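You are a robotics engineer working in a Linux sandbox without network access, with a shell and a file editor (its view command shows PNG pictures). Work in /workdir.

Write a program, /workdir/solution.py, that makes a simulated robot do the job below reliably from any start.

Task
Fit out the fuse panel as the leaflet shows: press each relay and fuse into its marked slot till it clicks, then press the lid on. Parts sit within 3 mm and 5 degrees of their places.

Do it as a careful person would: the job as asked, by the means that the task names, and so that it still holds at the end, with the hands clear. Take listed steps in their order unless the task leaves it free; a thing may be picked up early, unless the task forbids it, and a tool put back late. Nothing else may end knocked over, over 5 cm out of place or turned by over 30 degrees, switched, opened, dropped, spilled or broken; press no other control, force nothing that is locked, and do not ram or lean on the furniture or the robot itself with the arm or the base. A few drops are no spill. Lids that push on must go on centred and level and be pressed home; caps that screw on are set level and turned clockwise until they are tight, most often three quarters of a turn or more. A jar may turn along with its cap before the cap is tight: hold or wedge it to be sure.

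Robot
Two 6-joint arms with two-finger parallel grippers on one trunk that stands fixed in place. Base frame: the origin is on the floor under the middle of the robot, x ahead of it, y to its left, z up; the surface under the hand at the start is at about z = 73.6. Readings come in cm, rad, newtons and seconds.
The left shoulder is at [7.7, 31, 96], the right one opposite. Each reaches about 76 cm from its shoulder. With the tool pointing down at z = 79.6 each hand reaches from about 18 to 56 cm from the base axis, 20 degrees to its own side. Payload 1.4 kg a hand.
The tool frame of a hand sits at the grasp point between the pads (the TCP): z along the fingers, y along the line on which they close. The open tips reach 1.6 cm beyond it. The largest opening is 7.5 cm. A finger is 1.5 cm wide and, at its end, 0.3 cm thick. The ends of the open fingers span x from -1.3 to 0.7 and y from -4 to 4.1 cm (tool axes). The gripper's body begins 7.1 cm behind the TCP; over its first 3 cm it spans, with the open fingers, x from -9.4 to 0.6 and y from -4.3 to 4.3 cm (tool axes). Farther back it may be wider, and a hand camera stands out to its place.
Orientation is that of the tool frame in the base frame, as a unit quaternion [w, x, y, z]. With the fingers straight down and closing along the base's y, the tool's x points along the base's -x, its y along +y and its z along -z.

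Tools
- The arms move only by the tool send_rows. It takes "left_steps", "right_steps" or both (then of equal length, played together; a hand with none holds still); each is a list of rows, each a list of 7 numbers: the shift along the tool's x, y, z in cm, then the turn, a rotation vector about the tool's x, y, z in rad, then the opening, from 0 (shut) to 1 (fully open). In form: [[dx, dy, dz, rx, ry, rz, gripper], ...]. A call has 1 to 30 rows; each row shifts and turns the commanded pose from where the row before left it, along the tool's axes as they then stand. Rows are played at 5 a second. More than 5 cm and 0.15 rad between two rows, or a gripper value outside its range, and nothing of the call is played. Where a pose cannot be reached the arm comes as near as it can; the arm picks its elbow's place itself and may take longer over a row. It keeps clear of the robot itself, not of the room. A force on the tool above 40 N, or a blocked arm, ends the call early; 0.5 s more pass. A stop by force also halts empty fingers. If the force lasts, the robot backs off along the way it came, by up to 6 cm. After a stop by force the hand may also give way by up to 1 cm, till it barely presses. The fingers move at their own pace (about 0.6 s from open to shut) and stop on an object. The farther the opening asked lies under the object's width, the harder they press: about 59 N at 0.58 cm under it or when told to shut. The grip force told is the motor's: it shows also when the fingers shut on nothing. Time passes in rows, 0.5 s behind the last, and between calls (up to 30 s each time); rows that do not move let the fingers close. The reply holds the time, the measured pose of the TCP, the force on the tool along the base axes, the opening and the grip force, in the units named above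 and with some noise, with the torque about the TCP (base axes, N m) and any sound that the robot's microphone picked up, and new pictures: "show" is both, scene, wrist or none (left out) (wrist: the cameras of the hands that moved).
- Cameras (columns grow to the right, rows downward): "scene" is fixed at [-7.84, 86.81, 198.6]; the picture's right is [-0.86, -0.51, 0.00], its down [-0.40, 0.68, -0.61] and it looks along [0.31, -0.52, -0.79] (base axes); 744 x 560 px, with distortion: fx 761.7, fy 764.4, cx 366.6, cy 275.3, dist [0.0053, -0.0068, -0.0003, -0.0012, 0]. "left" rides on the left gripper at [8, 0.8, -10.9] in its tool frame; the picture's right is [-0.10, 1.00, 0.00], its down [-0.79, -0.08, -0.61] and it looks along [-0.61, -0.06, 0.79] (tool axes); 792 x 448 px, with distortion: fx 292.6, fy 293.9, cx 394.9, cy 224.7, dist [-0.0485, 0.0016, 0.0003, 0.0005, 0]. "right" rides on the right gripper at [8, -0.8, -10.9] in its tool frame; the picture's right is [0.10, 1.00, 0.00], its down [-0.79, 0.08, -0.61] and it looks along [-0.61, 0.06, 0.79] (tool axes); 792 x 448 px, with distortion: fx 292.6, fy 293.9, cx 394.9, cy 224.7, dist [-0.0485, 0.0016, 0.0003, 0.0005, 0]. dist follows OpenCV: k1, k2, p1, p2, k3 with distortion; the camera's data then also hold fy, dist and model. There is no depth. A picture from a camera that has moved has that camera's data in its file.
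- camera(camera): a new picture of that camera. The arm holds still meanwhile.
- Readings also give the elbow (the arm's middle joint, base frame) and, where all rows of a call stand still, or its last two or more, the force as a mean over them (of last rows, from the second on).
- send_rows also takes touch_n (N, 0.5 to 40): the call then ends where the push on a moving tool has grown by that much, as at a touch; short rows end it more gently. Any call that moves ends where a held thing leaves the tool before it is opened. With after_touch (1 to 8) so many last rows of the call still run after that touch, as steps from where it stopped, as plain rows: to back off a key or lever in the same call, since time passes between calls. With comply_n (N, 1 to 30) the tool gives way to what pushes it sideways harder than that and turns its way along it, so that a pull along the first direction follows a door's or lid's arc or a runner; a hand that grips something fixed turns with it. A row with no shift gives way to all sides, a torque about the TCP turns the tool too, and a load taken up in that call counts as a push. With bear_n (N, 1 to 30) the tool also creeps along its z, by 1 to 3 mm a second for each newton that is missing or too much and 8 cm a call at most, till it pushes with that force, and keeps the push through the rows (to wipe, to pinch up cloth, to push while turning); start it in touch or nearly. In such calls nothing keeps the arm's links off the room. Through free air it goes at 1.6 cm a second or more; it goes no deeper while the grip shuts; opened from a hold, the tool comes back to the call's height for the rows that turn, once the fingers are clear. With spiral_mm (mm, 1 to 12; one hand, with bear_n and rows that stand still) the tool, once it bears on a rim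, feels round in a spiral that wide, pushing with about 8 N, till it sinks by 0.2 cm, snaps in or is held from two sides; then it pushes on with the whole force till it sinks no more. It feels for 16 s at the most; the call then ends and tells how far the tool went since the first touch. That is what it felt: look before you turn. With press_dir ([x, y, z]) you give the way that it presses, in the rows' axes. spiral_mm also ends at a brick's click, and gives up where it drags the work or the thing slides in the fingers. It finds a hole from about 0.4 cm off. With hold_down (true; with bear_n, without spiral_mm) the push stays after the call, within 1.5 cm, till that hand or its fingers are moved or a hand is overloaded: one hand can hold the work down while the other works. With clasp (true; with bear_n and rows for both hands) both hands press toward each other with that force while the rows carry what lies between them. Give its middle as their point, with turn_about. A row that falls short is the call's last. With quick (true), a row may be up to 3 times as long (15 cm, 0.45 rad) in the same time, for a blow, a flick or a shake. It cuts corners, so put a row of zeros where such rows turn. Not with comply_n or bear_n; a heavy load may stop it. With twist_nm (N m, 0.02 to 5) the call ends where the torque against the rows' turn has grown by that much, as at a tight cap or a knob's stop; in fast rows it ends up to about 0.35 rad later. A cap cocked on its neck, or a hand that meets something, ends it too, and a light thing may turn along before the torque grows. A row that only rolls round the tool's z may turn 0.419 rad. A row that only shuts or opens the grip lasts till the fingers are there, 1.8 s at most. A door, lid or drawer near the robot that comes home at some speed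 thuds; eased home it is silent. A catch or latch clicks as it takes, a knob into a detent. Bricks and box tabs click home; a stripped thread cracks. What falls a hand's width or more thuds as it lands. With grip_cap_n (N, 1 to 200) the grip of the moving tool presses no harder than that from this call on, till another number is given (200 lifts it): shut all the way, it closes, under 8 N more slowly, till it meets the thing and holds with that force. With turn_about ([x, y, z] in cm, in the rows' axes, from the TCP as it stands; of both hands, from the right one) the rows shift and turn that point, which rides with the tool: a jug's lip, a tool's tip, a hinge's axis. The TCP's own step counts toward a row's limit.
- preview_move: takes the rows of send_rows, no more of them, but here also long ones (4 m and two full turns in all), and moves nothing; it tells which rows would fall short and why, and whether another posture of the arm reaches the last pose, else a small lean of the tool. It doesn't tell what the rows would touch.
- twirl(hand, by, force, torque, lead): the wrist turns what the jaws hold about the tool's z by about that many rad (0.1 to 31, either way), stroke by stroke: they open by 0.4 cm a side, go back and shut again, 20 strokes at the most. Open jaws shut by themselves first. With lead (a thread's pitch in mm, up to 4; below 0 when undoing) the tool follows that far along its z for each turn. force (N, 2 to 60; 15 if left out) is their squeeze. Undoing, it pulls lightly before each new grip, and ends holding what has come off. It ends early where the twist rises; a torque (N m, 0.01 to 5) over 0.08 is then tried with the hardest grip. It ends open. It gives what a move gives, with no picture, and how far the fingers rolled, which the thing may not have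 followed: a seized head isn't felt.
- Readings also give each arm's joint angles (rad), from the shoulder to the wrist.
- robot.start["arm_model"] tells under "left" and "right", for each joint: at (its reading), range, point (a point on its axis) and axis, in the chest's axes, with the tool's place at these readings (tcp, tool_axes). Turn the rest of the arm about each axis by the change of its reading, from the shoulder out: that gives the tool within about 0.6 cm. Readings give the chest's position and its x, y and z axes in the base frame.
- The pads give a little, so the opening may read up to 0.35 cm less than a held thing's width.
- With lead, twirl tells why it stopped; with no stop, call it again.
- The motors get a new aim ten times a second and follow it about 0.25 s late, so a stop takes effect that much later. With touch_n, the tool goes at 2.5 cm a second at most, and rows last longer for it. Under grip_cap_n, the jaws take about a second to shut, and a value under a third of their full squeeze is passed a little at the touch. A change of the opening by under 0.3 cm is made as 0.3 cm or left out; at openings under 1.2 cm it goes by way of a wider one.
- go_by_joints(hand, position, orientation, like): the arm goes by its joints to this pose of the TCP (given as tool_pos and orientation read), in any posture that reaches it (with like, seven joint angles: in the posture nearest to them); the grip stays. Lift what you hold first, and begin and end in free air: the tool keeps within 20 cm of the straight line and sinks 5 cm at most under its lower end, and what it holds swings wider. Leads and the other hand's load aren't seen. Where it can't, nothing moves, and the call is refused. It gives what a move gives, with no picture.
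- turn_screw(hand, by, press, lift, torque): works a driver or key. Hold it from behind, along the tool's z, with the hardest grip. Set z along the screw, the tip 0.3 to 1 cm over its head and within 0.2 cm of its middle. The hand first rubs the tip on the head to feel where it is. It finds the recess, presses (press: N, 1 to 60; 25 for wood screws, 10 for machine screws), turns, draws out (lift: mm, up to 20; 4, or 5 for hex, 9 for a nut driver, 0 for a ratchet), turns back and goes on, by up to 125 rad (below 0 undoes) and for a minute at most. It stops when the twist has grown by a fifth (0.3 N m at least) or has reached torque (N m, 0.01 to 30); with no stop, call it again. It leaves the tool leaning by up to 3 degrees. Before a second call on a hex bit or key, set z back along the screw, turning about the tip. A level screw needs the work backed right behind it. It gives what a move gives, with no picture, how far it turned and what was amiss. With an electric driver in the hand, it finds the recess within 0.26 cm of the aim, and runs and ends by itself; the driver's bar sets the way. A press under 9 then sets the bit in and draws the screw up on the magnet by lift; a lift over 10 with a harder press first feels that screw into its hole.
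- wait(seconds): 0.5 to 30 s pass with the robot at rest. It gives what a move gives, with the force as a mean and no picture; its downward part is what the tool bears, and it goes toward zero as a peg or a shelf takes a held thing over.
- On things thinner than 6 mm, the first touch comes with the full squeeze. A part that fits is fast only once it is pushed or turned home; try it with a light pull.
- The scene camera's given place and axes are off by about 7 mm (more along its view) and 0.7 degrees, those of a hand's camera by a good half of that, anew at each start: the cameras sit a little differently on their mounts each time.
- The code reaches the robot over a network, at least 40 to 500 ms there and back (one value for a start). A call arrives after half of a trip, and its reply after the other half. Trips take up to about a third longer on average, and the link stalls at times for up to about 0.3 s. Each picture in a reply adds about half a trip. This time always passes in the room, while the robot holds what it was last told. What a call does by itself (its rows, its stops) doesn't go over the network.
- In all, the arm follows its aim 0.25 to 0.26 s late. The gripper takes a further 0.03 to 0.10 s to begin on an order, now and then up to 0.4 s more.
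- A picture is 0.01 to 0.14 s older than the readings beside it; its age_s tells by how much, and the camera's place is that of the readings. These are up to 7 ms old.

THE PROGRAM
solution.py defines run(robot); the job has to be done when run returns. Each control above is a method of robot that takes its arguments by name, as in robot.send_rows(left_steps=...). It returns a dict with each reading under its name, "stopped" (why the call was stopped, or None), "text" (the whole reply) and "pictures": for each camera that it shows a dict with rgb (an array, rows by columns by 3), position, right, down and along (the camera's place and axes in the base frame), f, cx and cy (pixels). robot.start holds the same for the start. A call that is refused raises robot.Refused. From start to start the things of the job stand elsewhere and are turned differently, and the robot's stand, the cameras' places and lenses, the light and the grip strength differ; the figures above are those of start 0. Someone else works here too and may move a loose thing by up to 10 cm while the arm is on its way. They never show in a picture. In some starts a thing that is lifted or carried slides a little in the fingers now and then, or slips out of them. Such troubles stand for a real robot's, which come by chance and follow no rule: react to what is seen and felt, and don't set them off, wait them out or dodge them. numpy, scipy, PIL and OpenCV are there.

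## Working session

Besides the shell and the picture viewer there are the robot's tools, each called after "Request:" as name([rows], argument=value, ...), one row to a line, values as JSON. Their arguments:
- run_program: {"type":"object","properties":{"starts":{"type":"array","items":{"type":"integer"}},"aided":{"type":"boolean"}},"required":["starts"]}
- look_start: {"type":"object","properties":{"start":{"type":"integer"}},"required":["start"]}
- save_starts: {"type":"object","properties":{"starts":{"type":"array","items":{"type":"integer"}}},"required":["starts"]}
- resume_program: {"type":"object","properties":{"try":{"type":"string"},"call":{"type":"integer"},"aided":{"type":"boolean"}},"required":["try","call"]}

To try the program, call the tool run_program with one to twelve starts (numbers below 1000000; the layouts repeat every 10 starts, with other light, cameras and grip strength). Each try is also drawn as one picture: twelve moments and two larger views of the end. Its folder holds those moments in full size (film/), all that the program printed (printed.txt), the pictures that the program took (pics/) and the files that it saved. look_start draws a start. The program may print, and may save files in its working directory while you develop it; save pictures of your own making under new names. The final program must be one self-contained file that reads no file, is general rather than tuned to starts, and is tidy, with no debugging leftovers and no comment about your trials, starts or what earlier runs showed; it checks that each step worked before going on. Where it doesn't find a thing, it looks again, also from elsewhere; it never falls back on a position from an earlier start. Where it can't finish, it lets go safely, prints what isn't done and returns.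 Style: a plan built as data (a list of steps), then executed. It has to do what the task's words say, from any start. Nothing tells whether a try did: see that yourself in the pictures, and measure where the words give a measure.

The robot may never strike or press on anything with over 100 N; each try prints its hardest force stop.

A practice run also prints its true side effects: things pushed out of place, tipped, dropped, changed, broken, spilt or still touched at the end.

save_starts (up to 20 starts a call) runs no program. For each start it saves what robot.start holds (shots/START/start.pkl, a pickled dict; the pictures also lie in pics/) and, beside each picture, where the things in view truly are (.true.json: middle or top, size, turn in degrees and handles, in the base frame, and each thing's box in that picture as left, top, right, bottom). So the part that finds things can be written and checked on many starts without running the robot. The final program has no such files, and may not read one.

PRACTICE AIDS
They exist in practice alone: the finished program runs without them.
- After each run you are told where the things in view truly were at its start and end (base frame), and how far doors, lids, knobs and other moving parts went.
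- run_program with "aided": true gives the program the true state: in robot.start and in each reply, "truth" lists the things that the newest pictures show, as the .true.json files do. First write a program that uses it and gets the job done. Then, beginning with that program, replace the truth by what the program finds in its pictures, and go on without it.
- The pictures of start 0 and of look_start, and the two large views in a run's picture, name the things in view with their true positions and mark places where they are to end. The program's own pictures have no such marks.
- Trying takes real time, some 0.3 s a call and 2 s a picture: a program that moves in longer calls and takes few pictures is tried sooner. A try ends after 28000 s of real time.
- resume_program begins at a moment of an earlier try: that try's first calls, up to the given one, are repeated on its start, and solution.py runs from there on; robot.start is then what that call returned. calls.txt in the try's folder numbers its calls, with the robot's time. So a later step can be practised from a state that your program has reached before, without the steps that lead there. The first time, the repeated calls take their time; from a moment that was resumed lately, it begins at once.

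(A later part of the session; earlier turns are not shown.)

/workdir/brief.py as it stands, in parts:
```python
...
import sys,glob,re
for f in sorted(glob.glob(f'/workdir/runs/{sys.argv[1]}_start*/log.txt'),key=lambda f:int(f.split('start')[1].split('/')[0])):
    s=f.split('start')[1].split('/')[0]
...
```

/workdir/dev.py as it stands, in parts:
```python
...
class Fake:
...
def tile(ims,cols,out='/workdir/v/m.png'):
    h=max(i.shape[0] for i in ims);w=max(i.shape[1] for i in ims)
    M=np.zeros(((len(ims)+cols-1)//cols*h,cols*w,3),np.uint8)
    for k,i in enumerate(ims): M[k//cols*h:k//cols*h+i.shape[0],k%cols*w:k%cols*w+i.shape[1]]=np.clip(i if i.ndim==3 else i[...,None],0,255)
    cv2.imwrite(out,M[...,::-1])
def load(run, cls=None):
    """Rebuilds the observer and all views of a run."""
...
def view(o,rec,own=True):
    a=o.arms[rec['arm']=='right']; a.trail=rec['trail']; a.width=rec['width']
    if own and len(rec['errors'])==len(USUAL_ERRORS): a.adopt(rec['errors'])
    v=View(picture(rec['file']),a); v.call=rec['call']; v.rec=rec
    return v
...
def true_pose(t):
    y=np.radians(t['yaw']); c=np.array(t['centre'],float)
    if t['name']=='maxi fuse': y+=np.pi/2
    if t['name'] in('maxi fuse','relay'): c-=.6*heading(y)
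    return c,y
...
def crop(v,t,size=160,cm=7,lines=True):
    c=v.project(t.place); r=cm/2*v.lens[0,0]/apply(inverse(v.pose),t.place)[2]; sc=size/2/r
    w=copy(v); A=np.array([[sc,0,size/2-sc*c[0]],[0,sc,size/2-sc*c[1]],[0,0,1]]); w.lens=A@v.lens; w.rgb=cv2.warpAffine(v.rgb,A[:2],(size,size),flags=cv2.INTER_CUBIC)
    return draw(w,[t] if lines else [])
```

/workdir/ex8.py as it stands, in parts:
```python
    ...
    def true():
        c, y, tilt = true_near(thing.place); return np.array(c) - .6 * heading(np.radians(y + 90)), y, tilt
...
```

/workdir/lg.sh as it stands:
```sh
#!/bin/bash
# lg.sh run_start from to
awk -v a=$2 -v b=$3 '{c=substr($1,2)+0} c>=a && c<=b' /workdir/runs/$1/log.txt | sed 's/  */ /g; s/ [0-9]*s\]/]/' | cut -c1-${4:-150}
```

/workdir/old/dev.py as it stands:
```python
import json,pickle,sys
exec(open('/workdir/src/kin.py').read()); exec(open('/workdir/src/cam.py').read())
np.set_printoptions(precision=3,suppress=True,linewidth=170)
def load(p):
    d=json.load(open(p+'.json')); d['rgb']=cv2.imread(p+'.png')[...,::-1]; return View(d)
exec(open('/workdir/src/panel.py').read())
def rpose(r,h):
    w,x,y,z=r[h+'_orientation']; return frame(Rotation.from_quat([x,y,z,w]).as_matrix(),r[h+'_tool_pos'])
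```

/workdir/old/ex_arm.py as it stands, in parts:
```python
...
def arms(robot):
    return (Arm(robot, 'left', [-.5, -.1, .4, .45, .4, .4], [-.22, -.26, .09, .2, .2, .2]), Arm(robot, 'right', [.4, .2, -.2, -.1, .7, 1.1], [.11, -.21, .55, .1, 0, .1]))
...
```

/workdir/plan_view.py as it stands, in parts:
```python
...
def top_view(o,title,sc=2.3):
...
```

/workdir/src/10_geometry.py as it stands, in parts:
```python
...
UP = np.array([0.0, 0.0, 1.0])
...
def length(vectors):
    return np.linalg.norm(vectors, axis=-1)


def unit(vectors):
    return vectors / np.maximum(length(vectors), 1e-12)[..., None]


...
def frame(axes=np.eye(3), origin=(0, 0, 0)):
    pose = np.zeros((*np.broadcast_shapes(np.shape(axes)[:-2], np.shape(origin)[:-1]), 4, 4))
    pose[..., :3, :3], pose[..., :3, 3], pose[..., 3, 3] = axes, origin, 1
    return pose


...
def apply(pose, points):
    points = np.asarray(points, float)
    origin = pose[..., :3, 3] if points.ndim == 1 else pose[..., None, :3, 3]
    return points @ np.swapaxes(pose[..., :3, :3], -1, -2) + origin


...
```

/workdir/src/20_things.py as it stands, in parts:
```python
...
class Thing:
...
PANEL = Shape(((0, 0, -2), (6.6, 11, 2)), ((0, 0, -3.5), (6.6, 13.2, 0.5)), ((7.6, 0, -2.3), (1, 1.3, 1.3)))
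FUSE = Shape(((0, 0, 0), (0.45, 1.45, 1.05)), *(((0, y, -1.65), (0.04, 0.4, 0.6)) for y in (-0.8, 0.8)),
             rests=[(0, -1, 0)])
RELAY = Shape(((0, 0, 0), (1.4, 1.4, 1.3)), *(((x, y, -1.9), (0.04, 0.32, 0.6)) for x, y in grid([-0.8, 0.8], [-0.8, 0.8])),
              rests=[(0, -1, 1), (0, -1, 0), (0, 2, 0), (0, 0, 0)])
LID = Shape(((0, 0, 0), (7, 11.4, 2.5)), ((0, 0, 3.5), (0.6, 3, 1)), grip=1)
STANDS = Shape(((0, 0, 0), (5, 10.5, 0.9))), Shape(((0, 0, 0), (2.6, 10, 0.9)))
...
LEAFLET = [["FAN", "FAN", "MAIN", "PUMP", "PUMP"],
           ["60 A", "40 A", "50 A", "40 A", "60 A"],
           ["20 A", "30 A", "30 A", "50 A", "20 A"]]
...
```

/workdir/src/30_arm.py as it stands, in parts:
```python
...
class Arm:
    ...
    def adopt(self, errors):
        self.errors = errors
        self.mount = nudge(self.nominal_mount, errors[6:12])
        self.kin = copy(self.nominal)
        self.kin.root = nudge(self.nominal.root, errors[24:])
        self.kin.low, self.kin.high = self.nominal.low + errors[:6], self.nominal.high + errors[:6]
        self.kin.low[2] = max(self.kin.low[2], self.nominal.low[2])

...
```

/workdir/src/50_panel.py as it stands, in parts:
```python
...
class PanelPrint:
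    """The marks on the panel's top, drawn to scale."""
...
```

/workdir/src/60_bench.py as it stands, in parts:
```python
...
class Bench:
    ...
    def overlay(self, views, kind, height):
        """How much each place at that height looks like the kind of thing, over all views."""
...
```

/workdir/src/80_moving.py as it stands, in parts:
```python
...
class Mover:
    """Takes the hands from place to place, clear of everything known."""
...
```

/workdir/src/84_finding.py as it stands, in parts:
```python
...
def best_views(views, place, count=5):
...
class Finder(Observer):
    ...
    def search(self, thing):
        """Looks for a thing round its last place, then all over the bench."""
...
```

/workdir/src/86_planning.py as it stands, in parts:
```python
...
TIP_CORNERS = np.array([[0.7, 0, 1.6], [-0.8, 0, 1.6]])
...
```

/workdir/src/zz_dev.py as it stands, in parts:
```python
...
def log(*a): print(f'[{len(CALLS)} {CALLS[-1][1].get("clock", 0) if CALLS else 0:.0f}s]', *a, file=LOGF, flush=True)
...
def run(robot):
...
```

```bash
cd /workdir && cat > calls.py <<'E'
"""calls.py run from to"""
from dev import *
d=pickle.load(open(f'/workdir/runs/{sys.argv[1]}/log.pkl','rb'))
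for c in range(int(sys.argv[2]),int(sys.argv[3])+1):
    kw,r=d['calls'][c-1]; n=kw.get('hand') or ('left' if 'left_steps' in kw else 'right'); p=np.array(r[n+'_tool_pos'])
    T=[t for t in r.get('truth',[]) if t['name'] in('relay','maxi fuse','fuse panel lid')]
    t=min(T,key=lambda t:length(t['centre']-p),default=None)
    print(c,n[0],len(kw.get(n+'_steps',[])),p,r[n+'_wrist_force'],r[n+'_width'],r[n+'_grip_force'],t and (t['centre'],t['yaw'],t['tilt']))
E
python3 calls.py 019_start6 587 595; python3 calls.py 019_start5 362 372;  python3 calls.py 019_start20 568 576; ./lg.sh 019_start14 412 425 250; python3 calls.py 019_start14 418 424; ./lg.sh 019_start2 150 172 250
```

```text
587 r 3 [ 43.15 -28.32  79.82] [3.8, -0.1, 8.4] 2.81 50.0 ([45.0, -28.7, 78.2], 83.0, 1)
588 r 3 [ 42.82 -28.29  79.32] [5.4, 0.3, 14.9] 2.81 50.1 ([45.0, -28.7, 78.0], 83.0, 3)
589 r 3 [ 42.76 -28.2   79.22] [4.3, 0.9, 14.4] 2.81 50.5 ([45.0, -28.7, 77.9], 83.0, 4)
590 r 0 [ 43.47 -28.33  79.99] [-1.4, -0.1, -0.9] 2.81 50.2 ([45.0, -28.7, 77.9], 83.0, 4)
591 r 7 [ 43.44 -28.16  80.65] [-4.0, 0.4, 5.0] 0.0 35.6 ([45.1, -28.7, 77.9], 83.0, 4)
592 r 0 [ 43.4  -28.18  80.66] [-1.3, -0.1, 1.9] 0.0 36.1 ([45.1, -28.7, 77.9], 83.0, 3)
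593 r 1 [ 43.4  -28.18  80.66] [-1.1, 0.9, 2.4] 0.0 35.9 ([45.1, -28.7, 77.9], 83.0, 3)
594 r 7 [ 43.38 -28.15  85.69] [-0.2, -0.2, -1.5] 0.0 35.6 ([45.1, -28.7, 77.9], 83.0, 1)
595 r 23 [ 40.58 -18.86  86.68] [-3.3, -5.2, 1.5] 7.51 0.1 ([46.2, -19.9, 77.7], 83.0, 0)
362 r 3 [47.65 -8.39 79.22] [4.4, 1.7, 14.9] 2.78 52.7 ([49.9, -8.3, 78.2], 89.0, 5)
363 r 3 [47.56 -8.4  78.94] [5.5, 2.8, 20.9] 2.78 52.7 ([49.9, -8.3, 78.1], 89.0, 5)
364 r 3 [48.39 -8.19 79.74] [-2.4, -2.7, 3.3] 2.78 53.2 ([49.9, -8.3, 78.1], 89.0, 3)
365 r 0 [48.45 -8.28 79.82] [0.8, -0.8, -1.1] 2.78 52.8 ([49.9, -8.3, 78.1], 89.0, 3)
366 r 6 [48.28 -8.31 80.05] [-0.1, -1.6, 0.7] 2.78 53.2 ([49.9, -8.3, 78.2], 89.0, 5)
367 r 0 [48.3  -8.35 80.02] [-1.1, -0.4, -0.4] 2.78 53.3 ([49.9, -8.3, 78.2], 89.0, 5)
368 r 6 [48.27 -8.46 80.25] [-1.2, -1.3, 1.0] 2.78 53.0 ([49.9, -8.4, 78.2], 89.0, 7)
369 r 0 [48.29 -8.51 80.23] [-1.8, -0.7, 0.5] 2.78 53.1 ([49.9, -8.4, 78.2], 89.0, 7)
370 r 6 [48.31 -8.58 85.11] [-0.2, -0.3, -1.8] 2.78 53.1 ([50.0, -8.4, 83.1], 89.0, 10)
371 r 20 [ 30.1  -10.58  78.41] [0.9, 0.5, -0.6] 2.78 53.1 ([29.7, -9.0, 76.3], 19.0, 75)
372 r 7 [ 30.52 -10.92  77.44] [-6.4, -2.6, 17.8] 2.76 52.8 ([30.0, -8.9, 76.0], 18.0, 91)
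568 r 29 [ 51.97 -17.19  84.2 ] [3.3, 0.0, -0.5] 5.94 59.0 ([53.1, -17.1, 81.5], 96.0, 2)
569 r 3 [ 51.78 -17.06  83.8 ] [8.4, -0.2, 5.4] 5.94 60.0 ([53.0, -17.1, 81.4], 96.0, 2)
570 r 3 [ 51.48 -17.14  83.32] [3.9, -0.7, 11.2] 5.94 58.8 ([53.1, -17.1, 81.3], 96.0, 2)
571 r 3 [ 51.45 -17.11  83.01] [2.8, -0.8, 17.6] 5.94 59.3 ([53.1, -17.1, 81.2], 96.0, 1)
572 r 3 [ 52.25 -17.08  83.81] [-4.3, -1.3, 3.6] 5.98 58.5 ([53.3, -17.1, 81.2], 96.0, 0)
573 r 0 [ 52.29 -17.12  83.92] [-1.4, -1.2, 0.1] 5.94 59.1 ([53.3, -17.1, 81.2], 96.0, 0)
574 r 6 [ 51.8  -17.41  87.74] [-1.1, 0.4, -4.5] 5.94 59.2 ([52.6, -17.3, 84.9], 96.0, 2)
575 r 14 [ 66.26 -41.99  83.17] [-0.1, 0.2, -0.4] 5.94 59.1 ([66.9, -42.3, 80.2], 70.0, 5)
576 r 5 [ 66.88 -42.28  81.44] [3.8, 0.8, -1.4] 5.94 59.1 ([67.7, -42.4, 78.6], 70.0, 2)
[412] picked 2.81 [ 0.09 -0.01 -0.03 -0.09 0.18 0. ]
[413] seat [ 0.04 -0.06 -0. -0.01 0.08 0.05]
[415] settled [ 0.11 -0.01 0.14 -0.28 -0.01 -0.22]
[416] rub [0.03 0.17] ([45.0, 26.2, 79.5], 105.0, 1)
[417] bear 8 0.59 [ 0.14 -0.09 0.3 0.18 -0.93 0.06] [-2.4, 2.3, 7.9] ([45.0, 26.2, 79.2], 105.0, 1)
[418] bear 13 0.50 [ 0.35 -0.06 -0.03 -0.27 -1.4 -0.05] [-0.6, 1.2, 13.6] ([45.0, 26.1, 79.1], 105.0, 1)
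[419] bear 18 0.38 [ 0.67 -0.2 -0.42 -0.38 -1.94 -0.01] [3.3, 0.4, 16.2] ([45.0, 26.1, 79.0], 105.0, 1)
[420] !! None ["left hand out of reach, approached as far as the arm can: row 3 (row 3: the arm would meet the robot's body; short by 0.9 cm and 0.035 rad)", 'heard: snap']
[421] SETBACK the left arm stopped: out of reach
[423] STEP 17 fit 30 A into slot 3 of row 3
[423] MOVE carry 30 A left 4.0 lean 47 47 [58.73 63.83 74.96] [38. 10. 74.96] rest 0
418 l 3 [43.38 25.43 80.78] [-0.6, 1.2, 13.6] 2.81 58.2 ([45.0, 26.1, 79.1], 105.0, 1)
419 l 3 [43.05 25.48 80.39] [3.3, 0.4, 16.2] 2.81 57.6 ([45.0, 26.1, 79.0], 105.0, 1)
420 l 3 [42.99 25.43 79.98] [4.5, 1.5, 15.8] 2.81 57.8 ([45.0, 26.1, 78.7], 105.0, 1)
421 l 0 [43.68 25.53 80.73] [-2.8, 3.8, 4.1] 2.81 58.0 ([45.0, 26.1, 78.7], 105.0, 1)
422 l 1 [43.55 25.5  80.61] [-0.6, 0.4, 1.4] 3.39 0.1 ([45.0, 26.1, 78.7], 105.0, 0)
423 l 7 [43.64 25.48 85.66] [-0.2, 0.5, -2.3] 3.39 0.0 ([45.0, 26.1, 78.7], 105.0, 0)
424 l 22 [58.16 64.   81.89] [-0.2, 0.0, 0.5] 4.33 0.0 ([60.3, 63.2, 74.6], -103.0, 90)
[150] MOVE fit FAN left 1.8 lean 47 -43 X [ 31.65 -16.11 75.82] [56.34 8.47 79.72] rest 0
[154] settled [-0.17 -0.1 0.07 -0.08 -0.19 0.13]
[156] !! stopped in row 6 (left hand): the held thing left the tool; the commanded pose is now the measured one ['stopped in row 6 (left hand): the held thing left the tool; the commanded pose is now the measured one']
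[157] SETBACK the left arm stopped: stopped in row 6 (left hand): the held thing left the tool; the commanded pose is now the measured one
[163] spot FAN [0.86 2.32 0.57] [ 29.17 -18.22 75.82] 0
[163] spot FAN [0.86 1.93 0.17] [ 29.17 -18.22 75.82] 1
[163] spot FAN [0.87 1.77 0. ] [ 29.14 -18.2 75.72] 2
[163] spot FAN [0.62 0.87 0. ] [ 29.11 -18.44 76.92] 3
[163] MOVE carry FAN right 4.1 lean 0 0 X [ 29.17 -18.22 75.82] [ 38. -12. 75.82] rest 0
[166] settled [ 0. -0.08 0.16 0.18 0.13 -0.08]
[168] picked 2.69 [ 0.04 -0.15 -0.03 -0.2 -0.03 0.01]
```

```bash
cd /workdir && grep -E "spot|calib" runs/019_start18/log.txt | head -30 | cut -c1-150; cat plan_view.py; python3 - <<'E'
import json,glob
for f in glob.glob('/workdir/shots/18/pics/*scene*.true.json'):
    for t in (lambda j: j if isinstance(j,list) else j['things'])(json.load(open(f))): print(t['name'],t.get('centre'),t.get('yaw'))
E
```

```text
[6 17s] calib [3, 1] [52.35 -6.01 77.86] [-1.51] rms [0.01 0.01 0.01 0.05 0.04 0.05]
[17 70s] calib [5, 3] [51.82 -6.46 78.27] [-2.55] rms [0.03 0.05 0.04 0.08 0.06 0.09]
[38 139s] calib [14, 13] [51.87 -6.12 77.99] [-2.32] rms [0.03 0.04 0.04 0.06 0.08 0.07]
[38 139s]   spot stand [0.89 1.75 0.02] [51.55 23.95 74.89] 0
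[38 139s]   spot stand [0.77 1.52 0.02] [ 43.17 -35.26  74.89] 0
[38 139s]   spot lid [0.68 1.15 0.03] [ 57.74 -34.79  76.49] 0
[38 139s]   spot 60 A [0.92 2.25 0.47] [40.32 16.54 74.44] 0
[38 139s]   spot 40 A [0.92 2.52 0.56] [ 33.25 -19.07  74.44] 0
[38 139s]   spot 50 A [0.84 2.03 0.38] [71.36 11.23 74.44] 0
[38 139s]   spot 40 A [0.89 2.19 0.42] [60.28 12.46 74.44] 0
[38 139s]   spot 60 A [0.78 1.97 0.32] [71.49 18.64 74.44] 0
[38 139s]   spot 20 A [0.91 2.45 0.56] [27.94 13.97 74.44] 0
[38 139s]   spot 30 A [0.92 2.45 0.54] [40.55  1.47 74.44] 0
[38 139s]   spot 30 A [0.82 2.08 0.44] [50.33  8.71 74.44] 0
[38 139s]   spot 50 A [0.79 1.96 0.2 ] [67.67 25.77 74.44] 0
[38 139s]   spot 20 A [0.78 2.07 0.38] [65.02  3.04 74.44] 0
[38 139s]   spot FAN [0.88 2.14 0.42] [31.29 -6.22 75.39] 0
[38 139s]   spot FAN [0.86 2.01 0.27] [ 46.99 -21.9   75.39] 0
[38 139s]   spot MAIN [0.73 1.04 0.02] [15.31 47.23 75.39] 0
[38 139s]   spot PUMP [0.89 2.16 0.36] [ 38.83 -19.03  75.39] 0
[38 139s]   spot PUMP [0.88 2.12 0.36] [ 33.95 -32.57  75.39] 0
[41 179s]   spot MAIN [0.65 0.95 0.05] [15.25 47.27 75.39] 0
[41 179s]   spot MAIN [0.65 0.87 0.01] [15.24 47.28 75.39] 1
[41 179s]   spot MAIN [0.58 0.85 0.  ] [15.13 47.2  75.29] 2
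[41 179s]   spot MAIN [0.68 0.9  0.  ] [15.66 47.17 76.49] 3
[74 274s]   spot 20 A [0.8  1.78 0.17] [64.89  3.12 74.44] 0
[99 341s]   spot 60 A [0.86 2.34 0.43] [71.54 18.77 74.44] 0
[122 411s]   spot 50 A [0.87 2.4  0.52] [65.14 22.37 74.44] 0
[464 1238s]   spot lid [0.8  1.35 0.05] [ 57.97 -35.32  76.49] 0
from dev import *
def top_view(o,title,sc=2.3):
    im=np.zeros((*MAP_SIZE[::-1],3),np.uint8); b=o.bench
    im[b.top]=(40,70,50); im[b.bare]=(70,120,85); im[b.fixed==TALL]=(90,40,90); im[b.fixed==WALL]=(25,25,40)
    fill_hull(im,cells(apply(b.chest,CORNERS*PLATE_HALF)),(110,110,130))
    for t in b.things:
        for k,box in enumerate(apply(t.pose,t.shape.corners)): fill_hull(im,cells(box),(255,255,255) if k and t.kind!='panel' else COLOURS.get(t.kind,(200,200,200) if t.kind=='stand' else (0,0,0)))
    for a in o.arms:
        for r in (3,60,75): cv2.circle(im,tuple(cells(a.kin.base).astype(int).tolist()),int(r/CELL),(255,255,0),1)
    im=np.ascontiguousarray(im[20:-20,100:600].transpose(1,0,2)[::-1,::-1]); im=cv2.resize(im,None,fx=sc*CELL,fy=sc*CELL,interpolation=cv2.INTER_AREA)
    cv2.putText(im,title,(3,14),0,.5,(255,255,0)); return im
if __name__=='__main__': tile([top_view(stocked(f'011_start{s}',Planner),s,3) for s in sys.argv[1:]],2)
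relay [47.5, -22.3, 75.3] -46.0
relay [31.2, -6.8, 75.3] -97.0
relay [52.9, -55.3, 75.3] -10.0
relay [39.4, -19.3, 75.3] -18.0
relay [34.2, -33.1, 75.3] -71.0
maxi fuse [71.3, 19.3, 74.3] 17.0
maxi fuse [32.7, -19.2, 74.3] 95.0
maxi fuse [67.3, 26.3, 74.3] 43.0
maxi fuse [60.8, 12.2, 74.3] -124.0
maxi fuse [40.9, 16.4, 74.3] -104.0
maxi fuse [65.6, 2.8, 74.3] -125.0
maxi fuse [49.8, 9.0, 74.5] 44.0
maxi fuse [40.8, 2.0, 74.3] -18.0
maxi fuse [71.4, 10.8, 74.3] 180.0
maxi fuse [28.1, 14.5, 74.3] -21.0
fuse panel lid [58.1, -35.0, 77.4] 87.0
```

```bash
cd /workdir && cat >> dev.py <<'E'
def state(path):
    """A Worker saved by a dev run."""
    import re
    S=re.search(r'start(\d+)|cache/(\d+)',path); S=S.group(1) or S.group(2)
    N=dict(PANEL=PANEL,FUSE=FUSE,RELAY=RELAY,LID=LID,S0=STANDS[0],S1=STANDS[1],robot=None)
    class L(pickle.Unpickler):
        def persistent_load(s,k): return PanelPrint(LEAFLET) if k=='marks' else N[k] if k in N else globals()[k]
    return L(open(glob.glob(path)[0],'rb')).load()[1]
def surveyed(run):
    """The Worker after take_stock, with the survey's views."""
    W=state(f'runs/{run}/state4_*.pkl'); n=int(glob.glob(f'runs/{run}/state4_*.pkl')[0].split('_')[-1][:-4])
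    o=load(run); o.arms=W.arms; W.o=o
    W.views=[view(o,r,False) for r in o.d['views'] if r['call']<=n]
    return W
E
cat > /tmp/a.py <<'E'
from dev import *
from plan_view import top_view
W=surveyed('019_start18')
ov=W.bench.overlay(W.views,'MAIN',2.8)
im=np.ascontiguousarray((ov*255)[20:-20,100:600].T[::-1,::-1]); im=cv2.resize(im,None,fx=.75,fy=.75,interpolation=cv2.INTER_AREA)
t=Thing('',RELAY,frame(origin=[52,-55.5,75.4]))
cr=[crop(v,t,165,20,False) for v in best_views(W.views,t.place,4)]
tile([top_view(W,'18',3),im,np.hstack(cr)],2)
E
python3 - < /tmp/a.py
```

```text
(no output)
```

View /workdir/v/m.png

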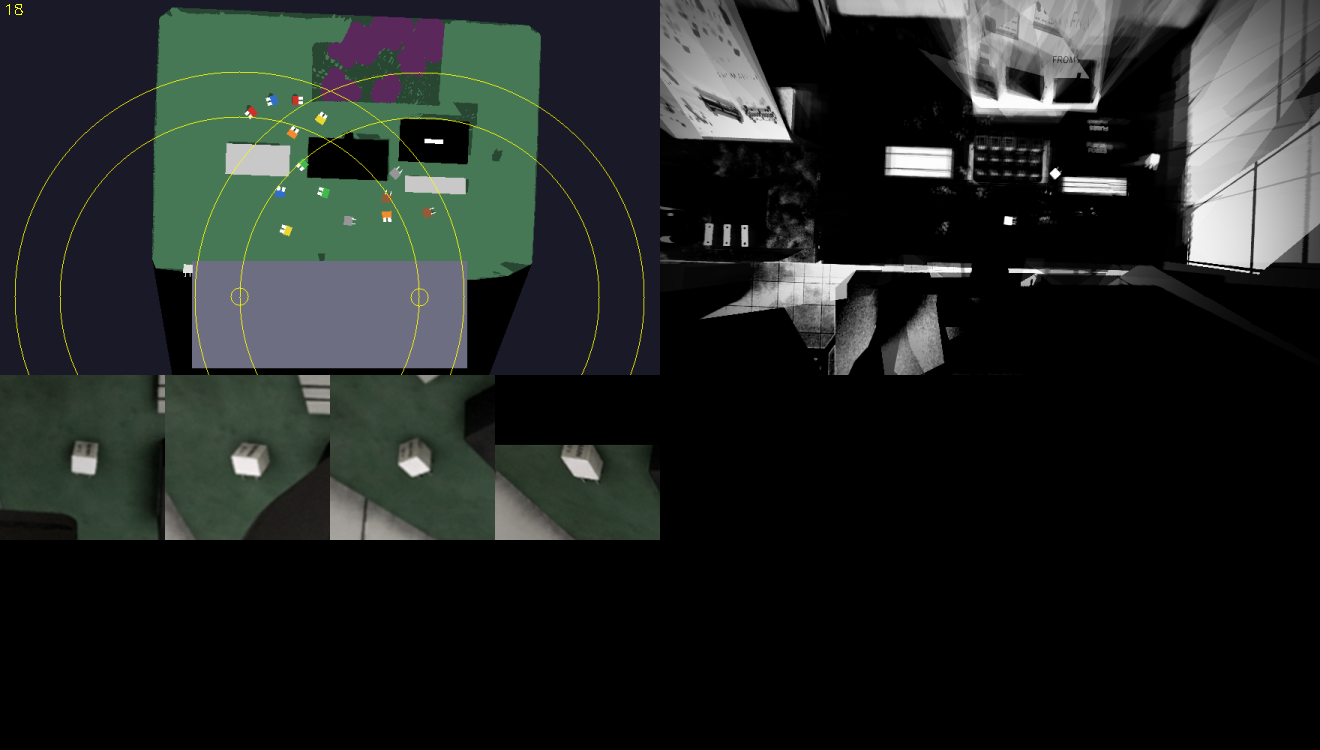

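```bash
cd /workdir && ./lg.sh 019_start14 38 116 150 | grep -v -E "bear|rub|settled|\[(38|39|40|41|42)\] spot .. A"; ./lg.sh 019_start14 494 600 150 | grep -v settled;  cat > /tmp/a.py <<'E'
from dev import *
from plan_view import top_view
tile([top_view(state(f'runs/019_start{s}/state{k}_*'),f'{s} {k}',2.6) for s,k in ((14,4),(14,20),(57,4),(57,17))],2)
E
python3 - < /tmp/a.py
```

```text
[42] MOVE drag 60 A left 6.6 lean 34 34 X [63.74 28.36 74.96] [56.74 40.48 74.96] rest 0
[50] MOVE drag FAN right 6.5 lean 46 46 X [59.09 5.37 75.91] [59.09 -8.63 75.91] rest 0
[60] SETBACK the FAN is not where it was
[66] spot FAN [0.7 1.23 0.02] [59.3 -0.97 75.91] 0
[66] spot FAN [0.7 1.47 0.01] [59.3 -0.97 75.91] 1
[66] spot FAN [0.71 1.66 0. ] [59.38 -0.9 75.81] 2
[66] spot FAN [0.56 0.95 0. ] [58.86 -0.5 77.01] 3
[66] STEP 5 fit FAN into slot 1 of row 1
[66] MOVE carry FAN right 3.7 lean 47 47 X [ 61.48 -23.56 75.91] [ 30. -10. 75.91] rest 0
[74] picked 2.69 [ 0.03 0.3 -0.24 -0.55 0.01 0.01]
[79] MOVE fit FAN left 1.5 lean 47 -43 X [ 29.75 -10.27 75.91] [51.8 33.12 79.81] rest 0
[86] picked 2.69 [ 0.03 0.07 0.06 0.06 0.03 -0.02]
[87] seat [ 0.05 -0.04 -0.11 0.27 -0.06 -0. ]
[94] !! None ['heard: snap']
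[98] STEP 6 fit FAN into slot 2 of row 1
[98] MOVE drag FAN right 13.4 lean 46 46 [59.38 -0.9 75.81] [ 59.38 -14.9 75.81] rest 2
[107] MOVE drag FAN right 13.8 lean 46 46 [ 59.93 -14.69 75.81] [ 54.93 -23.35 75.81] rest 2
[114] SETBACK it is out of sight or reach
[114] NOT DONE fit FAN into slot 2 of row 1 it is out of sight or reach
[114] STEP 7 fit MAIN into slot 3 of row 1
[114] MOVE fit MAIN left 2.7 lean -25 65 X [49.44 7.13 75.91] [54.13 24.63 79.81] rest 0
[495] STEP 20 press the lid on
[495] MOVE drag lid right 4.9 lean 52 52 [ 76.03 -10.1 77.01] [ 69.03 -22.22 77.01] rest 0
[508] spot lid [0.55 0.95 0.07] [75.9 -9.88 77.01] 0
[508] MOVE drag lid right 4.9 lean 52 52 [75.9 -9.88 77.01] [ 68.9 -22.01 77.01] rest 0
[518] spot lid [0.68 1.28 0.05] [ 76.16 -10.11 77.01] 0
[518] MOVE drag lid right 4.8 lean 52 52 [ 76.16 -10.11 77.01] [ 69.16 -22.23 77.01] rest 0
[528] spot lid [0.58 1.14 0.06] [ 76.05 -10.09 77.01] 0
[528] MOVE drag lid right 4.9 lean 52 52 [ 76.05 -10.09 77.01] [ 69.05 -22.22 77.01] rest 0
[538] spot lid [0.65 1.03 0.05] [ 76. -10.03 77.01] 0
[538] MOVE drag lid right 4.9 lean 52 52 [ 76. -10.03 77.01] [ 69. -22.16 77.01] rest 0
[549] spot lid [0.61 0.85 0.14] [ 73.58 -12.74 77.01] 0
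[549] MOVE carry lid right 3.2 lean 65 65 [ 73.58 -12.74 77.01] [32. 6. 77.01] rest 0
[554] SETBACK the fingers missed the lid
[559] spot lid [0.62 1.13 0.04] [ 76.01 -10.19 77.01] 0
[559] MOVE drag lid right 4.9 lean 52 52 [ 76.01 -10.19 77.01] [ 69.01 -22.32 77.01] rest 0
[570] spot lid [0.64 1.29 0.04] [ 76.12 -10.18 77.01] 0
[570] MOVE drag lid right 4.9 lean 52 52 [ 76.12 -10.18 77.01] [ 69.12 -22.3 77.01] rest 0
[581] spot lid [0.57 0.94 0.07] [ 75.98 -10.15 77.01] 0
[581] MOVE drag lid right 4.9 lean 52 52 [ 75.98 -10.15 77.01] [ 68.98 -22.27 77.01] rest 0
[592] spot lid [0.68 1.05 0.05] [ 76.23 -10.37 77.01] 0
[592] MOVE drag lid right 4.9 lean 52 52 [ 76.23 -10.37 77.01] [ 69.23 -22.5 77.01] rest 0
```

View /workdir/v/m.png

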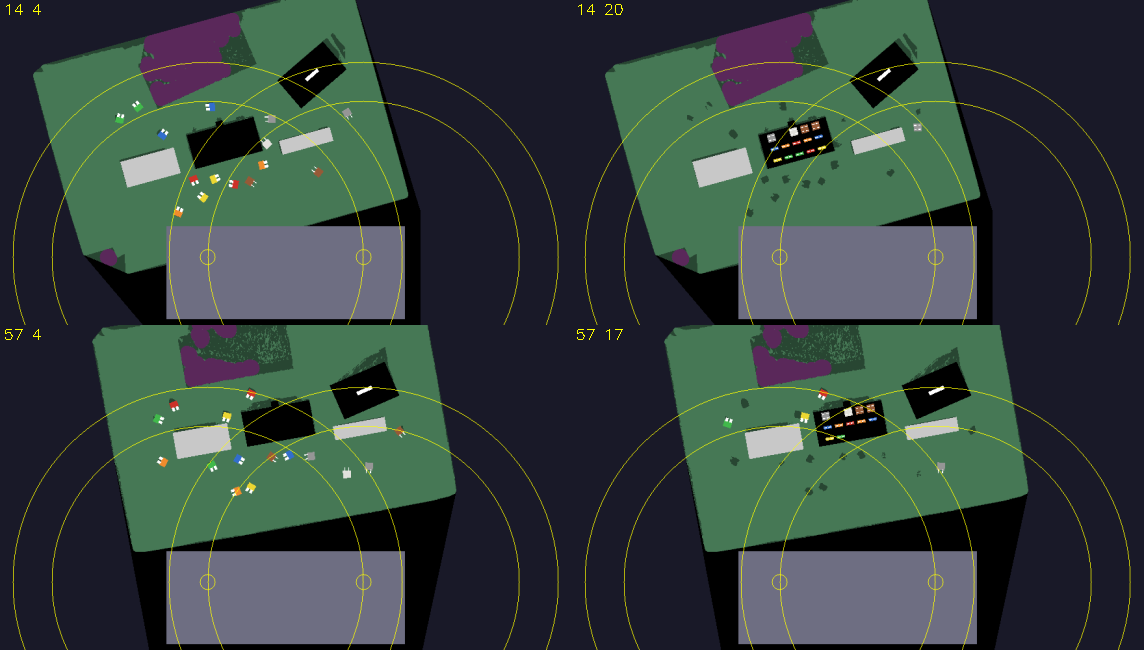

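```bash
cd /workdir && cat > drags.py <<'E'
from dev import *
import re
for f in sorted(glob.glob(f'runs/{sys.argv[1]}_start*/log.txt')):
  run=f.split('/')[1]
  if sys.argv[2:] and run[9:] not in sys.argv[2:]: continue
  d=pickle.load(open(f[:-3]+'pkl','rb')); o=Mover(Fake(d['start'])); L=open(f).read().split('\n')
  def things(c): return [t for t in d['calls'][c-1][1].get('truth',[]) if t['name'] in('relay','maxi fuse','fuse panel lid')]
  for i,l in enumerate(L):
    if 'MOVE drag' in l:
        c0=int(l[1:].split()[0]); a,b=[np.array(x.split(),float) for x in re.findall(r'\[([-\d. ]+)\]',l)[-2:]]
        rec=[r for r in d['views'] if r['call']>c0]
        if len(rec)<2: continue
        ms=[m for m in d['moves'] if rec[0]['call']<m[0]<=rec[1]['call']]
        k=[i for i,m in enumerate(ms) if len(m[2])==2 and i>1 and len(ms[i-2][2])==4]
        if not k: continue
        m0,m1=ms[k[-1]-2:k[-1]]; arm=o.arms[m0[1]=='right']; arm.adopt(rec[0]['errors']); P=[]
        for m in m0,m1:
            arm.joints=m[3]; T=arm.pose; tips=apply(T,TIP_CORNERS); P.append(tips[tips[:,2].argmin()])
        u=unit(b-a); R=np.array([u,np.cross(UP,u),UP])
        s=f"{run[9:]} {c0}{l.split('drag')[1][:8]} r{length((a-arm.kin.base)[:2]):.0f} z{T[2,:3].round(1)} plan {length(b-a):.0f} rel{round((np.degrees(np.arctan2(*(a-arm.kin.base)[1::-1])-np.arctan2(*(a-b)[1::-1]))+180)%360-180)} at {(R@(P[0]-a)).round(1)} tip {(R@(P[1]-P[0])).round(1)}"
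        if things(m0[0]):
            t0=min(things(m0[0]),key=lambda t:length(true_pose(t)[0]-a)); old=[t['centre'] for t in things(m0[0]) if t is not t0]
            s+=' moved '+' '.join(f"{(R@(true_pose(t)[0]-true_pose(t0)[0])).round(1)} {(t['yaw']-t0['yaw']+180)%360-180:.0f} t{t['tilt']}" for t in things(m1[0]) if t['centre'] not in old)
        print(re.sub(' +',' ',s))
E
python3 drags.py 019
```

```text
11 40 60 A le r64 z[-0.6 -0. -0.8] plan 7 rel-64 at [-0.8 -0.2 0.3] tip [ 7.4 -0.2 -0.1] moved [6.7 0.2 0. ] 23 t90
11 49 40 A ri r66 z[-0.6 -0.4 -0.7] plan 14 rel-42 at [-0.4 -0.1 0.2] tip [13.9 0.2 -0.1] moved [12.8 0.1 0. ] 1 t90
11 64 40 A ri r57 z[-0.6 -0. -0.8] plan 14 rel-51 at [-0.4 -0.2 0.2] tip [13.8 0.2 -0. ] moved [13.1 0. 0. ] 6 t90
11 73 40 A le r70 z[-0.3 -0.7 -0.6] plan 14 rel44 at [-0.6 -0.1 0.3] tip [13.9 -0. -0.1] moved [13.1 -0.4 0. ] 3 t90
14 42 60 A le r58 z[-0.6 -0. -0.8] plan 14 rel58 at [-0.6 0.1 0.3] tip [14.3 0.3 -0.1] moved [13.2 0.1 0. ] -28 t90
14 50 FAN rig r64 z[-0.6 -0. -0.8] plan 14 rel-56 at [-0.7 -0.4 1.1] tip [15.4 -1.2 -2.7] moved [5.6 0.2 0.5] 165 t180
14 98 FAN rig r61 z[-0.7 -0. -0.7] plan 14 rel-61 at [-1. -0.1 1.3] tip [14.1 0.3 -0. ] moved [13.9 0.1 0. ] 1 t180
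14 107 FAN rig r56 z[-0.7 -0. -0.7] plan 10 rel-44 at [-1. -0.1 1.1] tip [ 9.9 0.1 -0. ] moved [9.2 0.6 0. ] 16 t180
14 495 lid rig r73 z[-0.7 -0. -0.8] plan 14 rel-44 at [ 1.5 -10.2 1.9] tip [16.4 -2.3 -4.6] moved [0. 0. 0.] 0 t0
14 508 lid rig r73 z[-0.7 -0. -0.8] plan 14 rel-44 at [ 0.2 -10.7 1.9] tip [17.8 -1.7 -4.6] moved [0. 0. 0.] 0 t0
14 518 lid rig r73 z[-0.7 0. -0.8] plan 14 rel-44 at [ 1.4 -10.2 1.9] tip [16.5 -2.4 -4.6] moved [0. 0. 0.] 0 t0
14 528 lid rig r73 z[-0.7 0. -0.8] plan 14 rel-44 at [ 1.3 -10.1 2. ] tip [16.7 -2.5 -4.7] moved [0. 0. 0.] 0 t0
14 538 lid rig r73 z[-0.7 0. -0.8] plan 14 rel-44 at [ 1.2 -10.3 1.9] tip [16.7 -2.2 -4.5] moved 
14 559 lid rig r73 z[-0.6 0. -0.8] plan 14 rel-44 at [ 1.3 -10. 1.9] tip [16.7 -2.8 -4.6] moved [0. 0. 0.] 0 t0
14 570 lid rig r73 z[-0.6 -0. -0.8] plan 14 rel-44 at [ 1.6 -10.3 1.9] tip [16.6 -2.4 -4.6] moved [0. 0. 0.] 0 t0
14 581 lid rig r73 z[-0.7 0. -0.8] plan 14 rel-44 at [ 0.4 -10.2 1.9] tip [17.6 -2.4 -4.6] moved [ 21.9 -12. -1.5] -35 t180 [0. 0. 0.] 0 t0
14 592 lid rig r73 z[-0.7 0. -0.8] plan 14 rel-44 at [ 1.1 -10.5 2. ] tip [16.7 -2.2 -4.7]
14 604 lid rig r73 z[-0.6 0. -0.8] plan 14 rel-44 at [ 1.3 -10.3 1.9] tip [16.6 -2.4 -4.6]
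14 615 lid rig r73 z[-0.7 -0. -0.8] plan 14 rel-44 at [ 0.2 -10.8 1.9] tip [17.7 -1.7 -4.6]
14 627 lid rig r73 z[-0.7 -0. -0.8] plan 14 rel-44 at [ 0.9 -10.7 1.9] tip [17. -2.2 -4.6]
14 638 lid rig r73 z[-0.7 -0.1 -0.7] plan 14 rel45 at [9.5 1.4 1.9] tip [16. 3.3 -4.5]
14 648 lid rig r73 z[-0.6 -0. -0.8] plan 14 rel-44 at [ 1.2 -10.5 1.9] tip [16.7 -2.2 -4.6]
14 658 lid rig r73 z[-0.7 -0. -0.8] plan 14 rel45 at [9.6 1.4 1.9] tip [15.8 3.3 -4.5]
18 53 30 A le r49 z[-0.5 0. -0.9] plan 7 rel-11 at [-0.8 0. 0.5] tip [ 7.2 0. -0.2] moved [ 6.7 -0.1 -0.3] 0 t90
18 61 20 A le r65 z[-0.7 0.4 -0.6] plan 14 rel65 at [-0.4 0.1 0.4] tip [12.5 1.1 -0.9] moved [-0. 0.1 0. ] 2 t90
18 86 60 A le r66 z[-0.6 -0.4 -0.6] plan 10 rel-10 at [-0.6 0.1 0.3] tip [10.3 -0.4 -0.9] moved [-0.1 0. 0. ] 0 t90
18 99 60 A le r66 z[-0.3 -0.7 -0.7] plan 10 rel-10 at [-0.6 -0.1 0.3] tip [9.9 0.1 0.1] moved [9.6 0. 0. ] 0 t90
18 108 50 A le r68 z[-0.3 -0.7 -0.7] plan 14 rel44 at [-0.4 0.2 0.3] tip [14. -0.3 -0. ] moved [12.7 -0.1 0. ] -1 t90
18 122 50 A le r60 z[-0.6 0. -0.8] plan 7 rel53 at [-0.5 0. 0.2] tip [ 7.2 -0.5 -0. ] moved [ 6.8 -0.3 0. ] 27 t90
19 46 40 A le r57 z[-0.6 0. -0.8] plan 10 rel42 at [-0.2 0.4 0.1] tip [ 9.9 -0.2 -0. ] moved [ 9.3 -0.3 0. ] -2 t90
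19 68 FAN lef r66 z[-0.6 0.4 -0.7] plan 10 rel58 at [-0.6 0.3 1.1] tip [10.9 1.5 -2.7] moved [-1.2 0.5 0. ] -98 t90
19 81 FAN lef r66 z[-0.2 -0.6 -0.8] plan 14 rel57 at [-0.8 0.5 1.3] tip [14.1 -0.1 -0.1] moved [13.2 -1. 0. ] -74 t90
2 42 40 A le r57 z[-0.5 0. -0.8] plan 10 rel70 at [-0.4 0.8 0. ] tip [10.2 -0.5 -0.1] moved [ 9.9 -0.2 0. ] 2 t90
2 55 30 A le r62 z[-0.6 0. -0.8] plan 14 rel56 at [-0.5 0.6 0.2] tip [14.2 -0.3 -0.2] moved [13.2 0.4 0. ] -29 t90
2 65 50 A le r62 z[-0.6 0. -0.8] plan 14 rel64 at [-1. 0.1 0.5] tip [14.8 -0.3 -0.5] moved [13.8 1.4 0. ] 55 t90
2 73 60 A ri r65 z[-0.7 0. -0.7] plan 10 rel-25 at [-2.1 0.1 0.8] tip [11.5 0.1 -0.7] moved [8.3 0.7 0. ] -20 t90
2 88 60 A ri r58 z[-0.6 -0. -0.8] plan 5 rel-14 at [-0.3 -0.2 0.2] tip [ 4.3 0.2 -0. ] moved [3.8 0.4 0. ] -11 t90
2 95 50 A le r66 z[-0.7 0.4 -0.6] plan 14 rel59 at [-0.8 0.5 0.3] tip [13.4 0.9 -1.2] moved [ 0.1 -0. 0. ] 0 t90
2 111 50 A le r66 z[-0.6 -0.4 -0.7] plan 14 rel59 at [-0.7 0.1 0.5] tip [13.1 1.4 -1.5] moved [-0.2 0.1 0. ] 1 t90
2 125 50 A le r66 z[-0.6 0.4 -0.7] plan 14 rel59 at [-1.2 0.5 0.4] tip [13.5 0.8 -1.3] moved [3.5 0.5 0. ] -1 t90
20 38 40 A ri r61 z[-0.6 -0. -0.8] plan 14 rel-81 at [-0.5 -0.5 0.1] tip [14.3 0.3 0. ] moved [13.5 0.4 0. ] 1 t90
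20 49 20 A le r65 z[-0.7 0.4 -0.6] plan 14 rel51 at [-0.5 0.5 0.2] tip [13. 0.5 -0.8] moved [0. 0. 0.] 0 t90
20 63 20 A le r64 z[-0.6 -0.4 -0.7] plan 14 rel51 at [-0.8 0.4 0.2] tip [14.1 -0.3 -0.1] moved [13.6 -0.5 0. ] -3 t90
20 71 30 A ri r66 z[-0.6 0.4 -0.7] plan 10 rel53 at [-0.1 0.2 0.2] tip [10. -0.4 -0. ] moved [ 8.9 -0.5 0. ] 1 t90
43 37 30 A le r47 z[-0.5 0. -0.9] plan 7 rel22 at [ 0. -0.1 0.2] tip [ 6.6 -0.2 -0. ] moved [6.4 0. 0. ] 4 t90
43 47 60 A le r59 z[-0.6 -0. -0.8] plan 14 rel32 at [-0.3 0.4 0.2] tip [13.7 -0.5 -0.1] moved [13.1 0.1 0. ] 5 t90
43 55 FAN rig r61 z[-0.6 0. -0.8] plan 7 rel82 at [-1.2 0.4 1.1] tip [ 7.5 -0.4 0. ] moved [ 6.9 -0.5 0. ] -32 t90
43 75 30 A le r65 z[-0.7 -0. -0.7] plan 3 rel16 at [-0.6 0.3 0.3] tip [ 2.7 0. -0.1] moved [1.7 0.5 0. ] -21 t90
43 92 30 A le r63 z[-0.7 0. -0.7] plan 10 rel-59 at [-0.3 0.2 0.4] tip [10. -0.3 -1.1] moved [1.2 0. 0. ] -6 t90
43 106 30 A le r63 z[-0.7 -0. -0.7] plan 5 rel-75 at [-0.3 -0.5 0.2] tip [ 6. 0.2 -0.7] moved [2.8 0.6 0. ] -27 t90
43 121 30 A le r63 z[-0.6 -0. -0.8] plan 7 rel-48 at [-0.5 -0.2 0.2] tip [7.2 0.5 0. ] moved [6.8 0.5 0. ] -25 t90
43 138 50 A ri r68 z[-0.3 0.7 -0.7] plan 10 rel-43 at [-0.8 -0.7 0.3] tip [10.1 0.1 -0.9] moved [6.3 0.3 0. ] 0 t90
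43 154 50 A ri r64 z[-0.3 0.7 -0.7] plan 5 rel-47 at [-0.3 -0.4 0.2] tip [ 4.1 0.4 -0.1] moved [3.9 0.5 0. ] 1 t90
43 163 20 A le r70 z[-0.3 0.7 -0.6] plan 14 rel-6 at [-0.8 -0.2 0.3] tip [13.9 0.1 -0.1] moved [13.4 0.3 0. ] 0 t90
43 183 40 A le r71 z[-0.3 -0.7 -0.6] plan 14 rel50 at [-0.7 0.1 0.5] tip [14. -0.1 -0.4] moved [13. 0.2 0. ] 1 t90
5 55 30 A le r62 z[-0.6 0. -0.8] plan 5 rel94 at [-0.5 0.5 0.2] tip [ 4.7 -0.5 -0.1] moved [ 4.6 -0.2 0. ] 27 t90
57 37 20 A le r64 z[-0.7 -0. -0.7] plan 3 rel-82 at [-0.7 -0.4 0.2] tip [ 3. 0.3 -0. ] moved [2.3 0.3 0. ] 1 t90
57 46 30 A le r66 z[-0.8 -0. -0.6] plan 14 rel32 at [-0.5 0.2 0.1] tip [13.9 0.6 -0.8] moved [-0.3 0. 0. ] 1 t90
57 70 30 A le r66 z[-0.7 -0. -0.7] plan 14 rel32 at [-0.4 -0.2 0.2] tip [14.2 0.7 -0.8] moved [ 2.2 -0.2 0. ] 1 t90
57 86 30 A le r64 z[-0.6 0.4 -0.6] plan 14 rel33 at [-0.5 0.5 0.2] tip [13.8 0.6 -0.8] moved [0. 0. 0.] 0 t90
57 107 50 A le r73 z[-0.3 0.8 -0.5] plan 10 rel-1 at [-0.3 -0.2 0.3] tip [ 9.9 0.1 -0.1] moved [ 9.5 -0.1 0. ] 0 t90
57 483 30 A le r66 z[-0.8 -0. -0.6] plan 14 rel17 at [-0.4 -0.1 0.2] tip [14.3 0.4 -0.9] moved [-0. 0.1 0. ] -1 t90
57 507 30 A le r66 z[-0.7 0.4 -0.6] plan 14 rel17 at [-0.2 0.3 0.3] tip [14. 0.4 -0.9] moved [0.1 0. 0. ] 0 t90
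57 531 30 A le r66 z[-0.7 -0. -0.7] plan 14 rel17 at [-0.4 0.1 0.1] tip [14.3 0.1 -0.8] moved [ 1. -0.3 0. ] 2 t90
57 548 30 A le r65 z[-0.6 0.4 -0.6] plan 14 rel18 at [-0.4 0.2 0.2] tip [14.2 0.3 -0.8] moved [ 0. -0.1 0. ] 1 t90
57 572 30 A le r65 z[-0.7 0.5 -0.6] plan 14 rel18 at [-0.4 0.2 0.3] tip [14.3 0.3 -0.9] moved [0. 0. 0.] 0 t90
57 597 30 A le r65 z[-0.8 -0. -0.6] plan 14 rel18 at [-0.2 0.1 0.1] tip [14.3 -0. -0.8] moved [-0. 0. 0.] -1 t90
57 622 30 A le r65 z[-0.8 -0. -0.6] plan 14 rel18 at [-0.3 0.1 0.2] tip [14.3 0.3 -0.8] moved [0. 0.2 0. ] 1 t90
57 648 30 A le r65 z[-0.7 -0.5 -0.6] plan 14 rel18 at [-0.2 0.2 0.3] tip [14.2 -0.1 -0.9] moved [0. 0. 0.] 0 t90
6 37 20 A ri r49 z[-0.8 -0. -0.7] plan 10 rel80 at [-0.4 0.4 0.3] tip [ 9.6 0.7 -0.8] moved [0. 0.1 0. ] 2 t90
6 51 20 A le r51 z[-0.6 -0. -0.8] plan 5 rel-53 at [-0.2 -0.1 0.3] tip [ 4.4 0.3 -0.1] moved [4. 0. 0.] 1 t90
6 73 40 A ri r63 z[-0.5 -0.4 -0.8] plan 14 rel-59 at [-0.4 -0.2 0.3] tip [13.9 0.2 -0.1] moved [13.4 0.3 0. ] 3 t90
6 81 40 A ri r57 z[-0.6 -0. -0.8] plan 14 rel-56 at [-0.7 -0.4 0.2] tip [14.2 0.3 -0.1] moved [13.2 0. 0. ] 1 t90
6 95 60 A le r70 z[-0.3 0.7 -0.6] plan 14 rel22 at [-0.7 -0.1 0.3] tip [14.1 0.1 -0.2] moved [13.4 -0.5 0. ] 1 t90
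6 107 60 A le r58 z[-0.6 0. -0.8] plan 14 rel72 at [-0.5 0.4 0.1] tip [13.7 -0.4 -0. ] moved [12.7 -0.7 0. ] 5 t90
```

```bash
cd /workdir && cat > /tmp/a.py <<'E'
from dev import *
import re
for f in sorted(glob.glob('runs/01[89]_start*/log.txt')):
    C=[(int(l[1:].split()[0]),l.strip()) for l in open(f) if 'SLID' in l]
    if not C: continue
    d=pickle.load(open(f[:-3]+'pkl','rb'))
    for c,l in C:
        out=[]
        for k in (c-2,c-1,c):
            kw,r=d['calls'][k-1]; n=kw.get('hand') or ('left' if 'left_steps' in kw else 'right'); p=np.array(r[n+'_tool_pos']); R=Rotation.from_quat(np.roll(r[n+'_orientation'],-1)).as_matrix()
            t=min(r['truth'],key=lambda t:length(t['centre']-p),default=None)
            out.append(R.T@(t['centre']-p) if t else np.zeros(3))
        print(f[5:16],l[:50],'rise',(out[1]-out[0]).round(1),'travel',(out[2]-out[1]).round(1),len(kw[n+'_steps']))
E
python3 - < /tmp/a.py; python3 calls.py 019_start2 155 158; grep -c "left the tool" runs/01[2-9]*/log.txt | grep -v ":0"
```

```text
019_start14 [225 692s]   SLID [0.46 0.04 0.31] [-0.] rise [ 0.2 -0.1 -0. ] travel [ 0.7 -0.5  0.1] 12
019_start14 [226 695s]   SLID [0.11 0.04 0.07] [1.15] rise [ 0.7 -0.5  0.1] travel [-0.4  0.7  0.6] 12
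019_start19 [188 595s]   SLID [0.34 0.   0.22] [-2.29] rise [ 0.  -0.1  0.1] travel [0.  0.  0.3] 25
019_start19 [267 807s]   SLID [0.54 0.   0.36] [3.44] rise [ 0.2 -0.   0.2] travel [-0.1 -0.8 -0.2] 15
019_start19 [637 1810s]   SLID [0.04 0.04 0.03] [-4.58] rise [-0.1  0.1 -0. ] travel [ 0.3  1.1 -0.4] 28
019_start19 [650 1845s]   SLID [0.21 0.04 0.14] [-0.] rise [-0.1  0.1  0.1] travel [ 0.6  1.1 -0.5] 28
019_start2/ [249 749s]   SLID [0.08 0.   0.05] [-3.44] rise [-0.2 -0.  -0. ] travel [0.5 0.8 0.7] 19
019_start2/ [261 775s]   SLID [0.11 0.   0.07] [-6.88] rise [-0.   0.1  0. ] travel [0.3 0.9 0.9] 19
019_start43 [280 887s]   SLID [ 0.17 -0.04  0.11] [-1.15] rise [-0. -0.  0.] travel [ 0.6 -0.4 -0.2] 27
019_start5/ [81 266s]   SLID [0.31 0.   0.21] [1.15] rise [0.  0.  0.1] travel [ 1.  -0.2 -0.1] 28
019_start5/ [122 360s]   SLID [0.54 0.   0.36] [4.58] rise [ 0.1 -0.   0.1] travel [ 0.7 -0.1  0.2] 23
019_start5/ [170 467s]   SLID [0.12 0.   0.08] [-4.58] rise [ 0.2 -0.1 -0. ] travel [0.1 0.1 0.2] 21
019_start5/ [211 566s]   SLID [0.1  0.   0.07] [-0.] rise [ 0.  -0.1  0.1] travel [-0.  -0.3 -0.1] 22
019_start5/ [371 904s]   SLID [-0.04  0.   -0.03] [-13.75] rise [-0.1  0.1  0. ] travel [-0.2  0.2  0. ] 20
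019_start6/ [476 1370s]   SLID [0.06 0.   0.04] [10.31] rise [ 0.3 -0.   0. ] travel [-0.2  0.4 -0.5] 21
155 l 1 [ 32.62 -13.63  75.79] [-0.1, 0.2, 1.3] 2.73 49.9 ([31.9, -15.4, 75.7], 5.0, 90)
156 l 6 [ 32.62 -13.56  80.64] [-0.4, 1.0, -1.0] 0.0 35.7 ([30.2, -17.3, 75.7], 91.0, 90)
157 l 0 [ 32.62 -13.56  80.66] [-0.8, -0.4, 0.7] 0.0 35.4 ([30.2, -17.3, 75.7], -22.0, 90)
158 l 1 [ 32.62 -13.56  80.66] [0.2, 0.0, 0.4] 0.0 35.1 ([30.2, -17.3, 75.7], -22.0, 90)
runs/012_start0/log.txt:2
runs/015_start2/log.txt:3
runs/015_start5/log.txt:3
runs/016_start2/log.txt:2
runs/019_start2/log.txt:2
```

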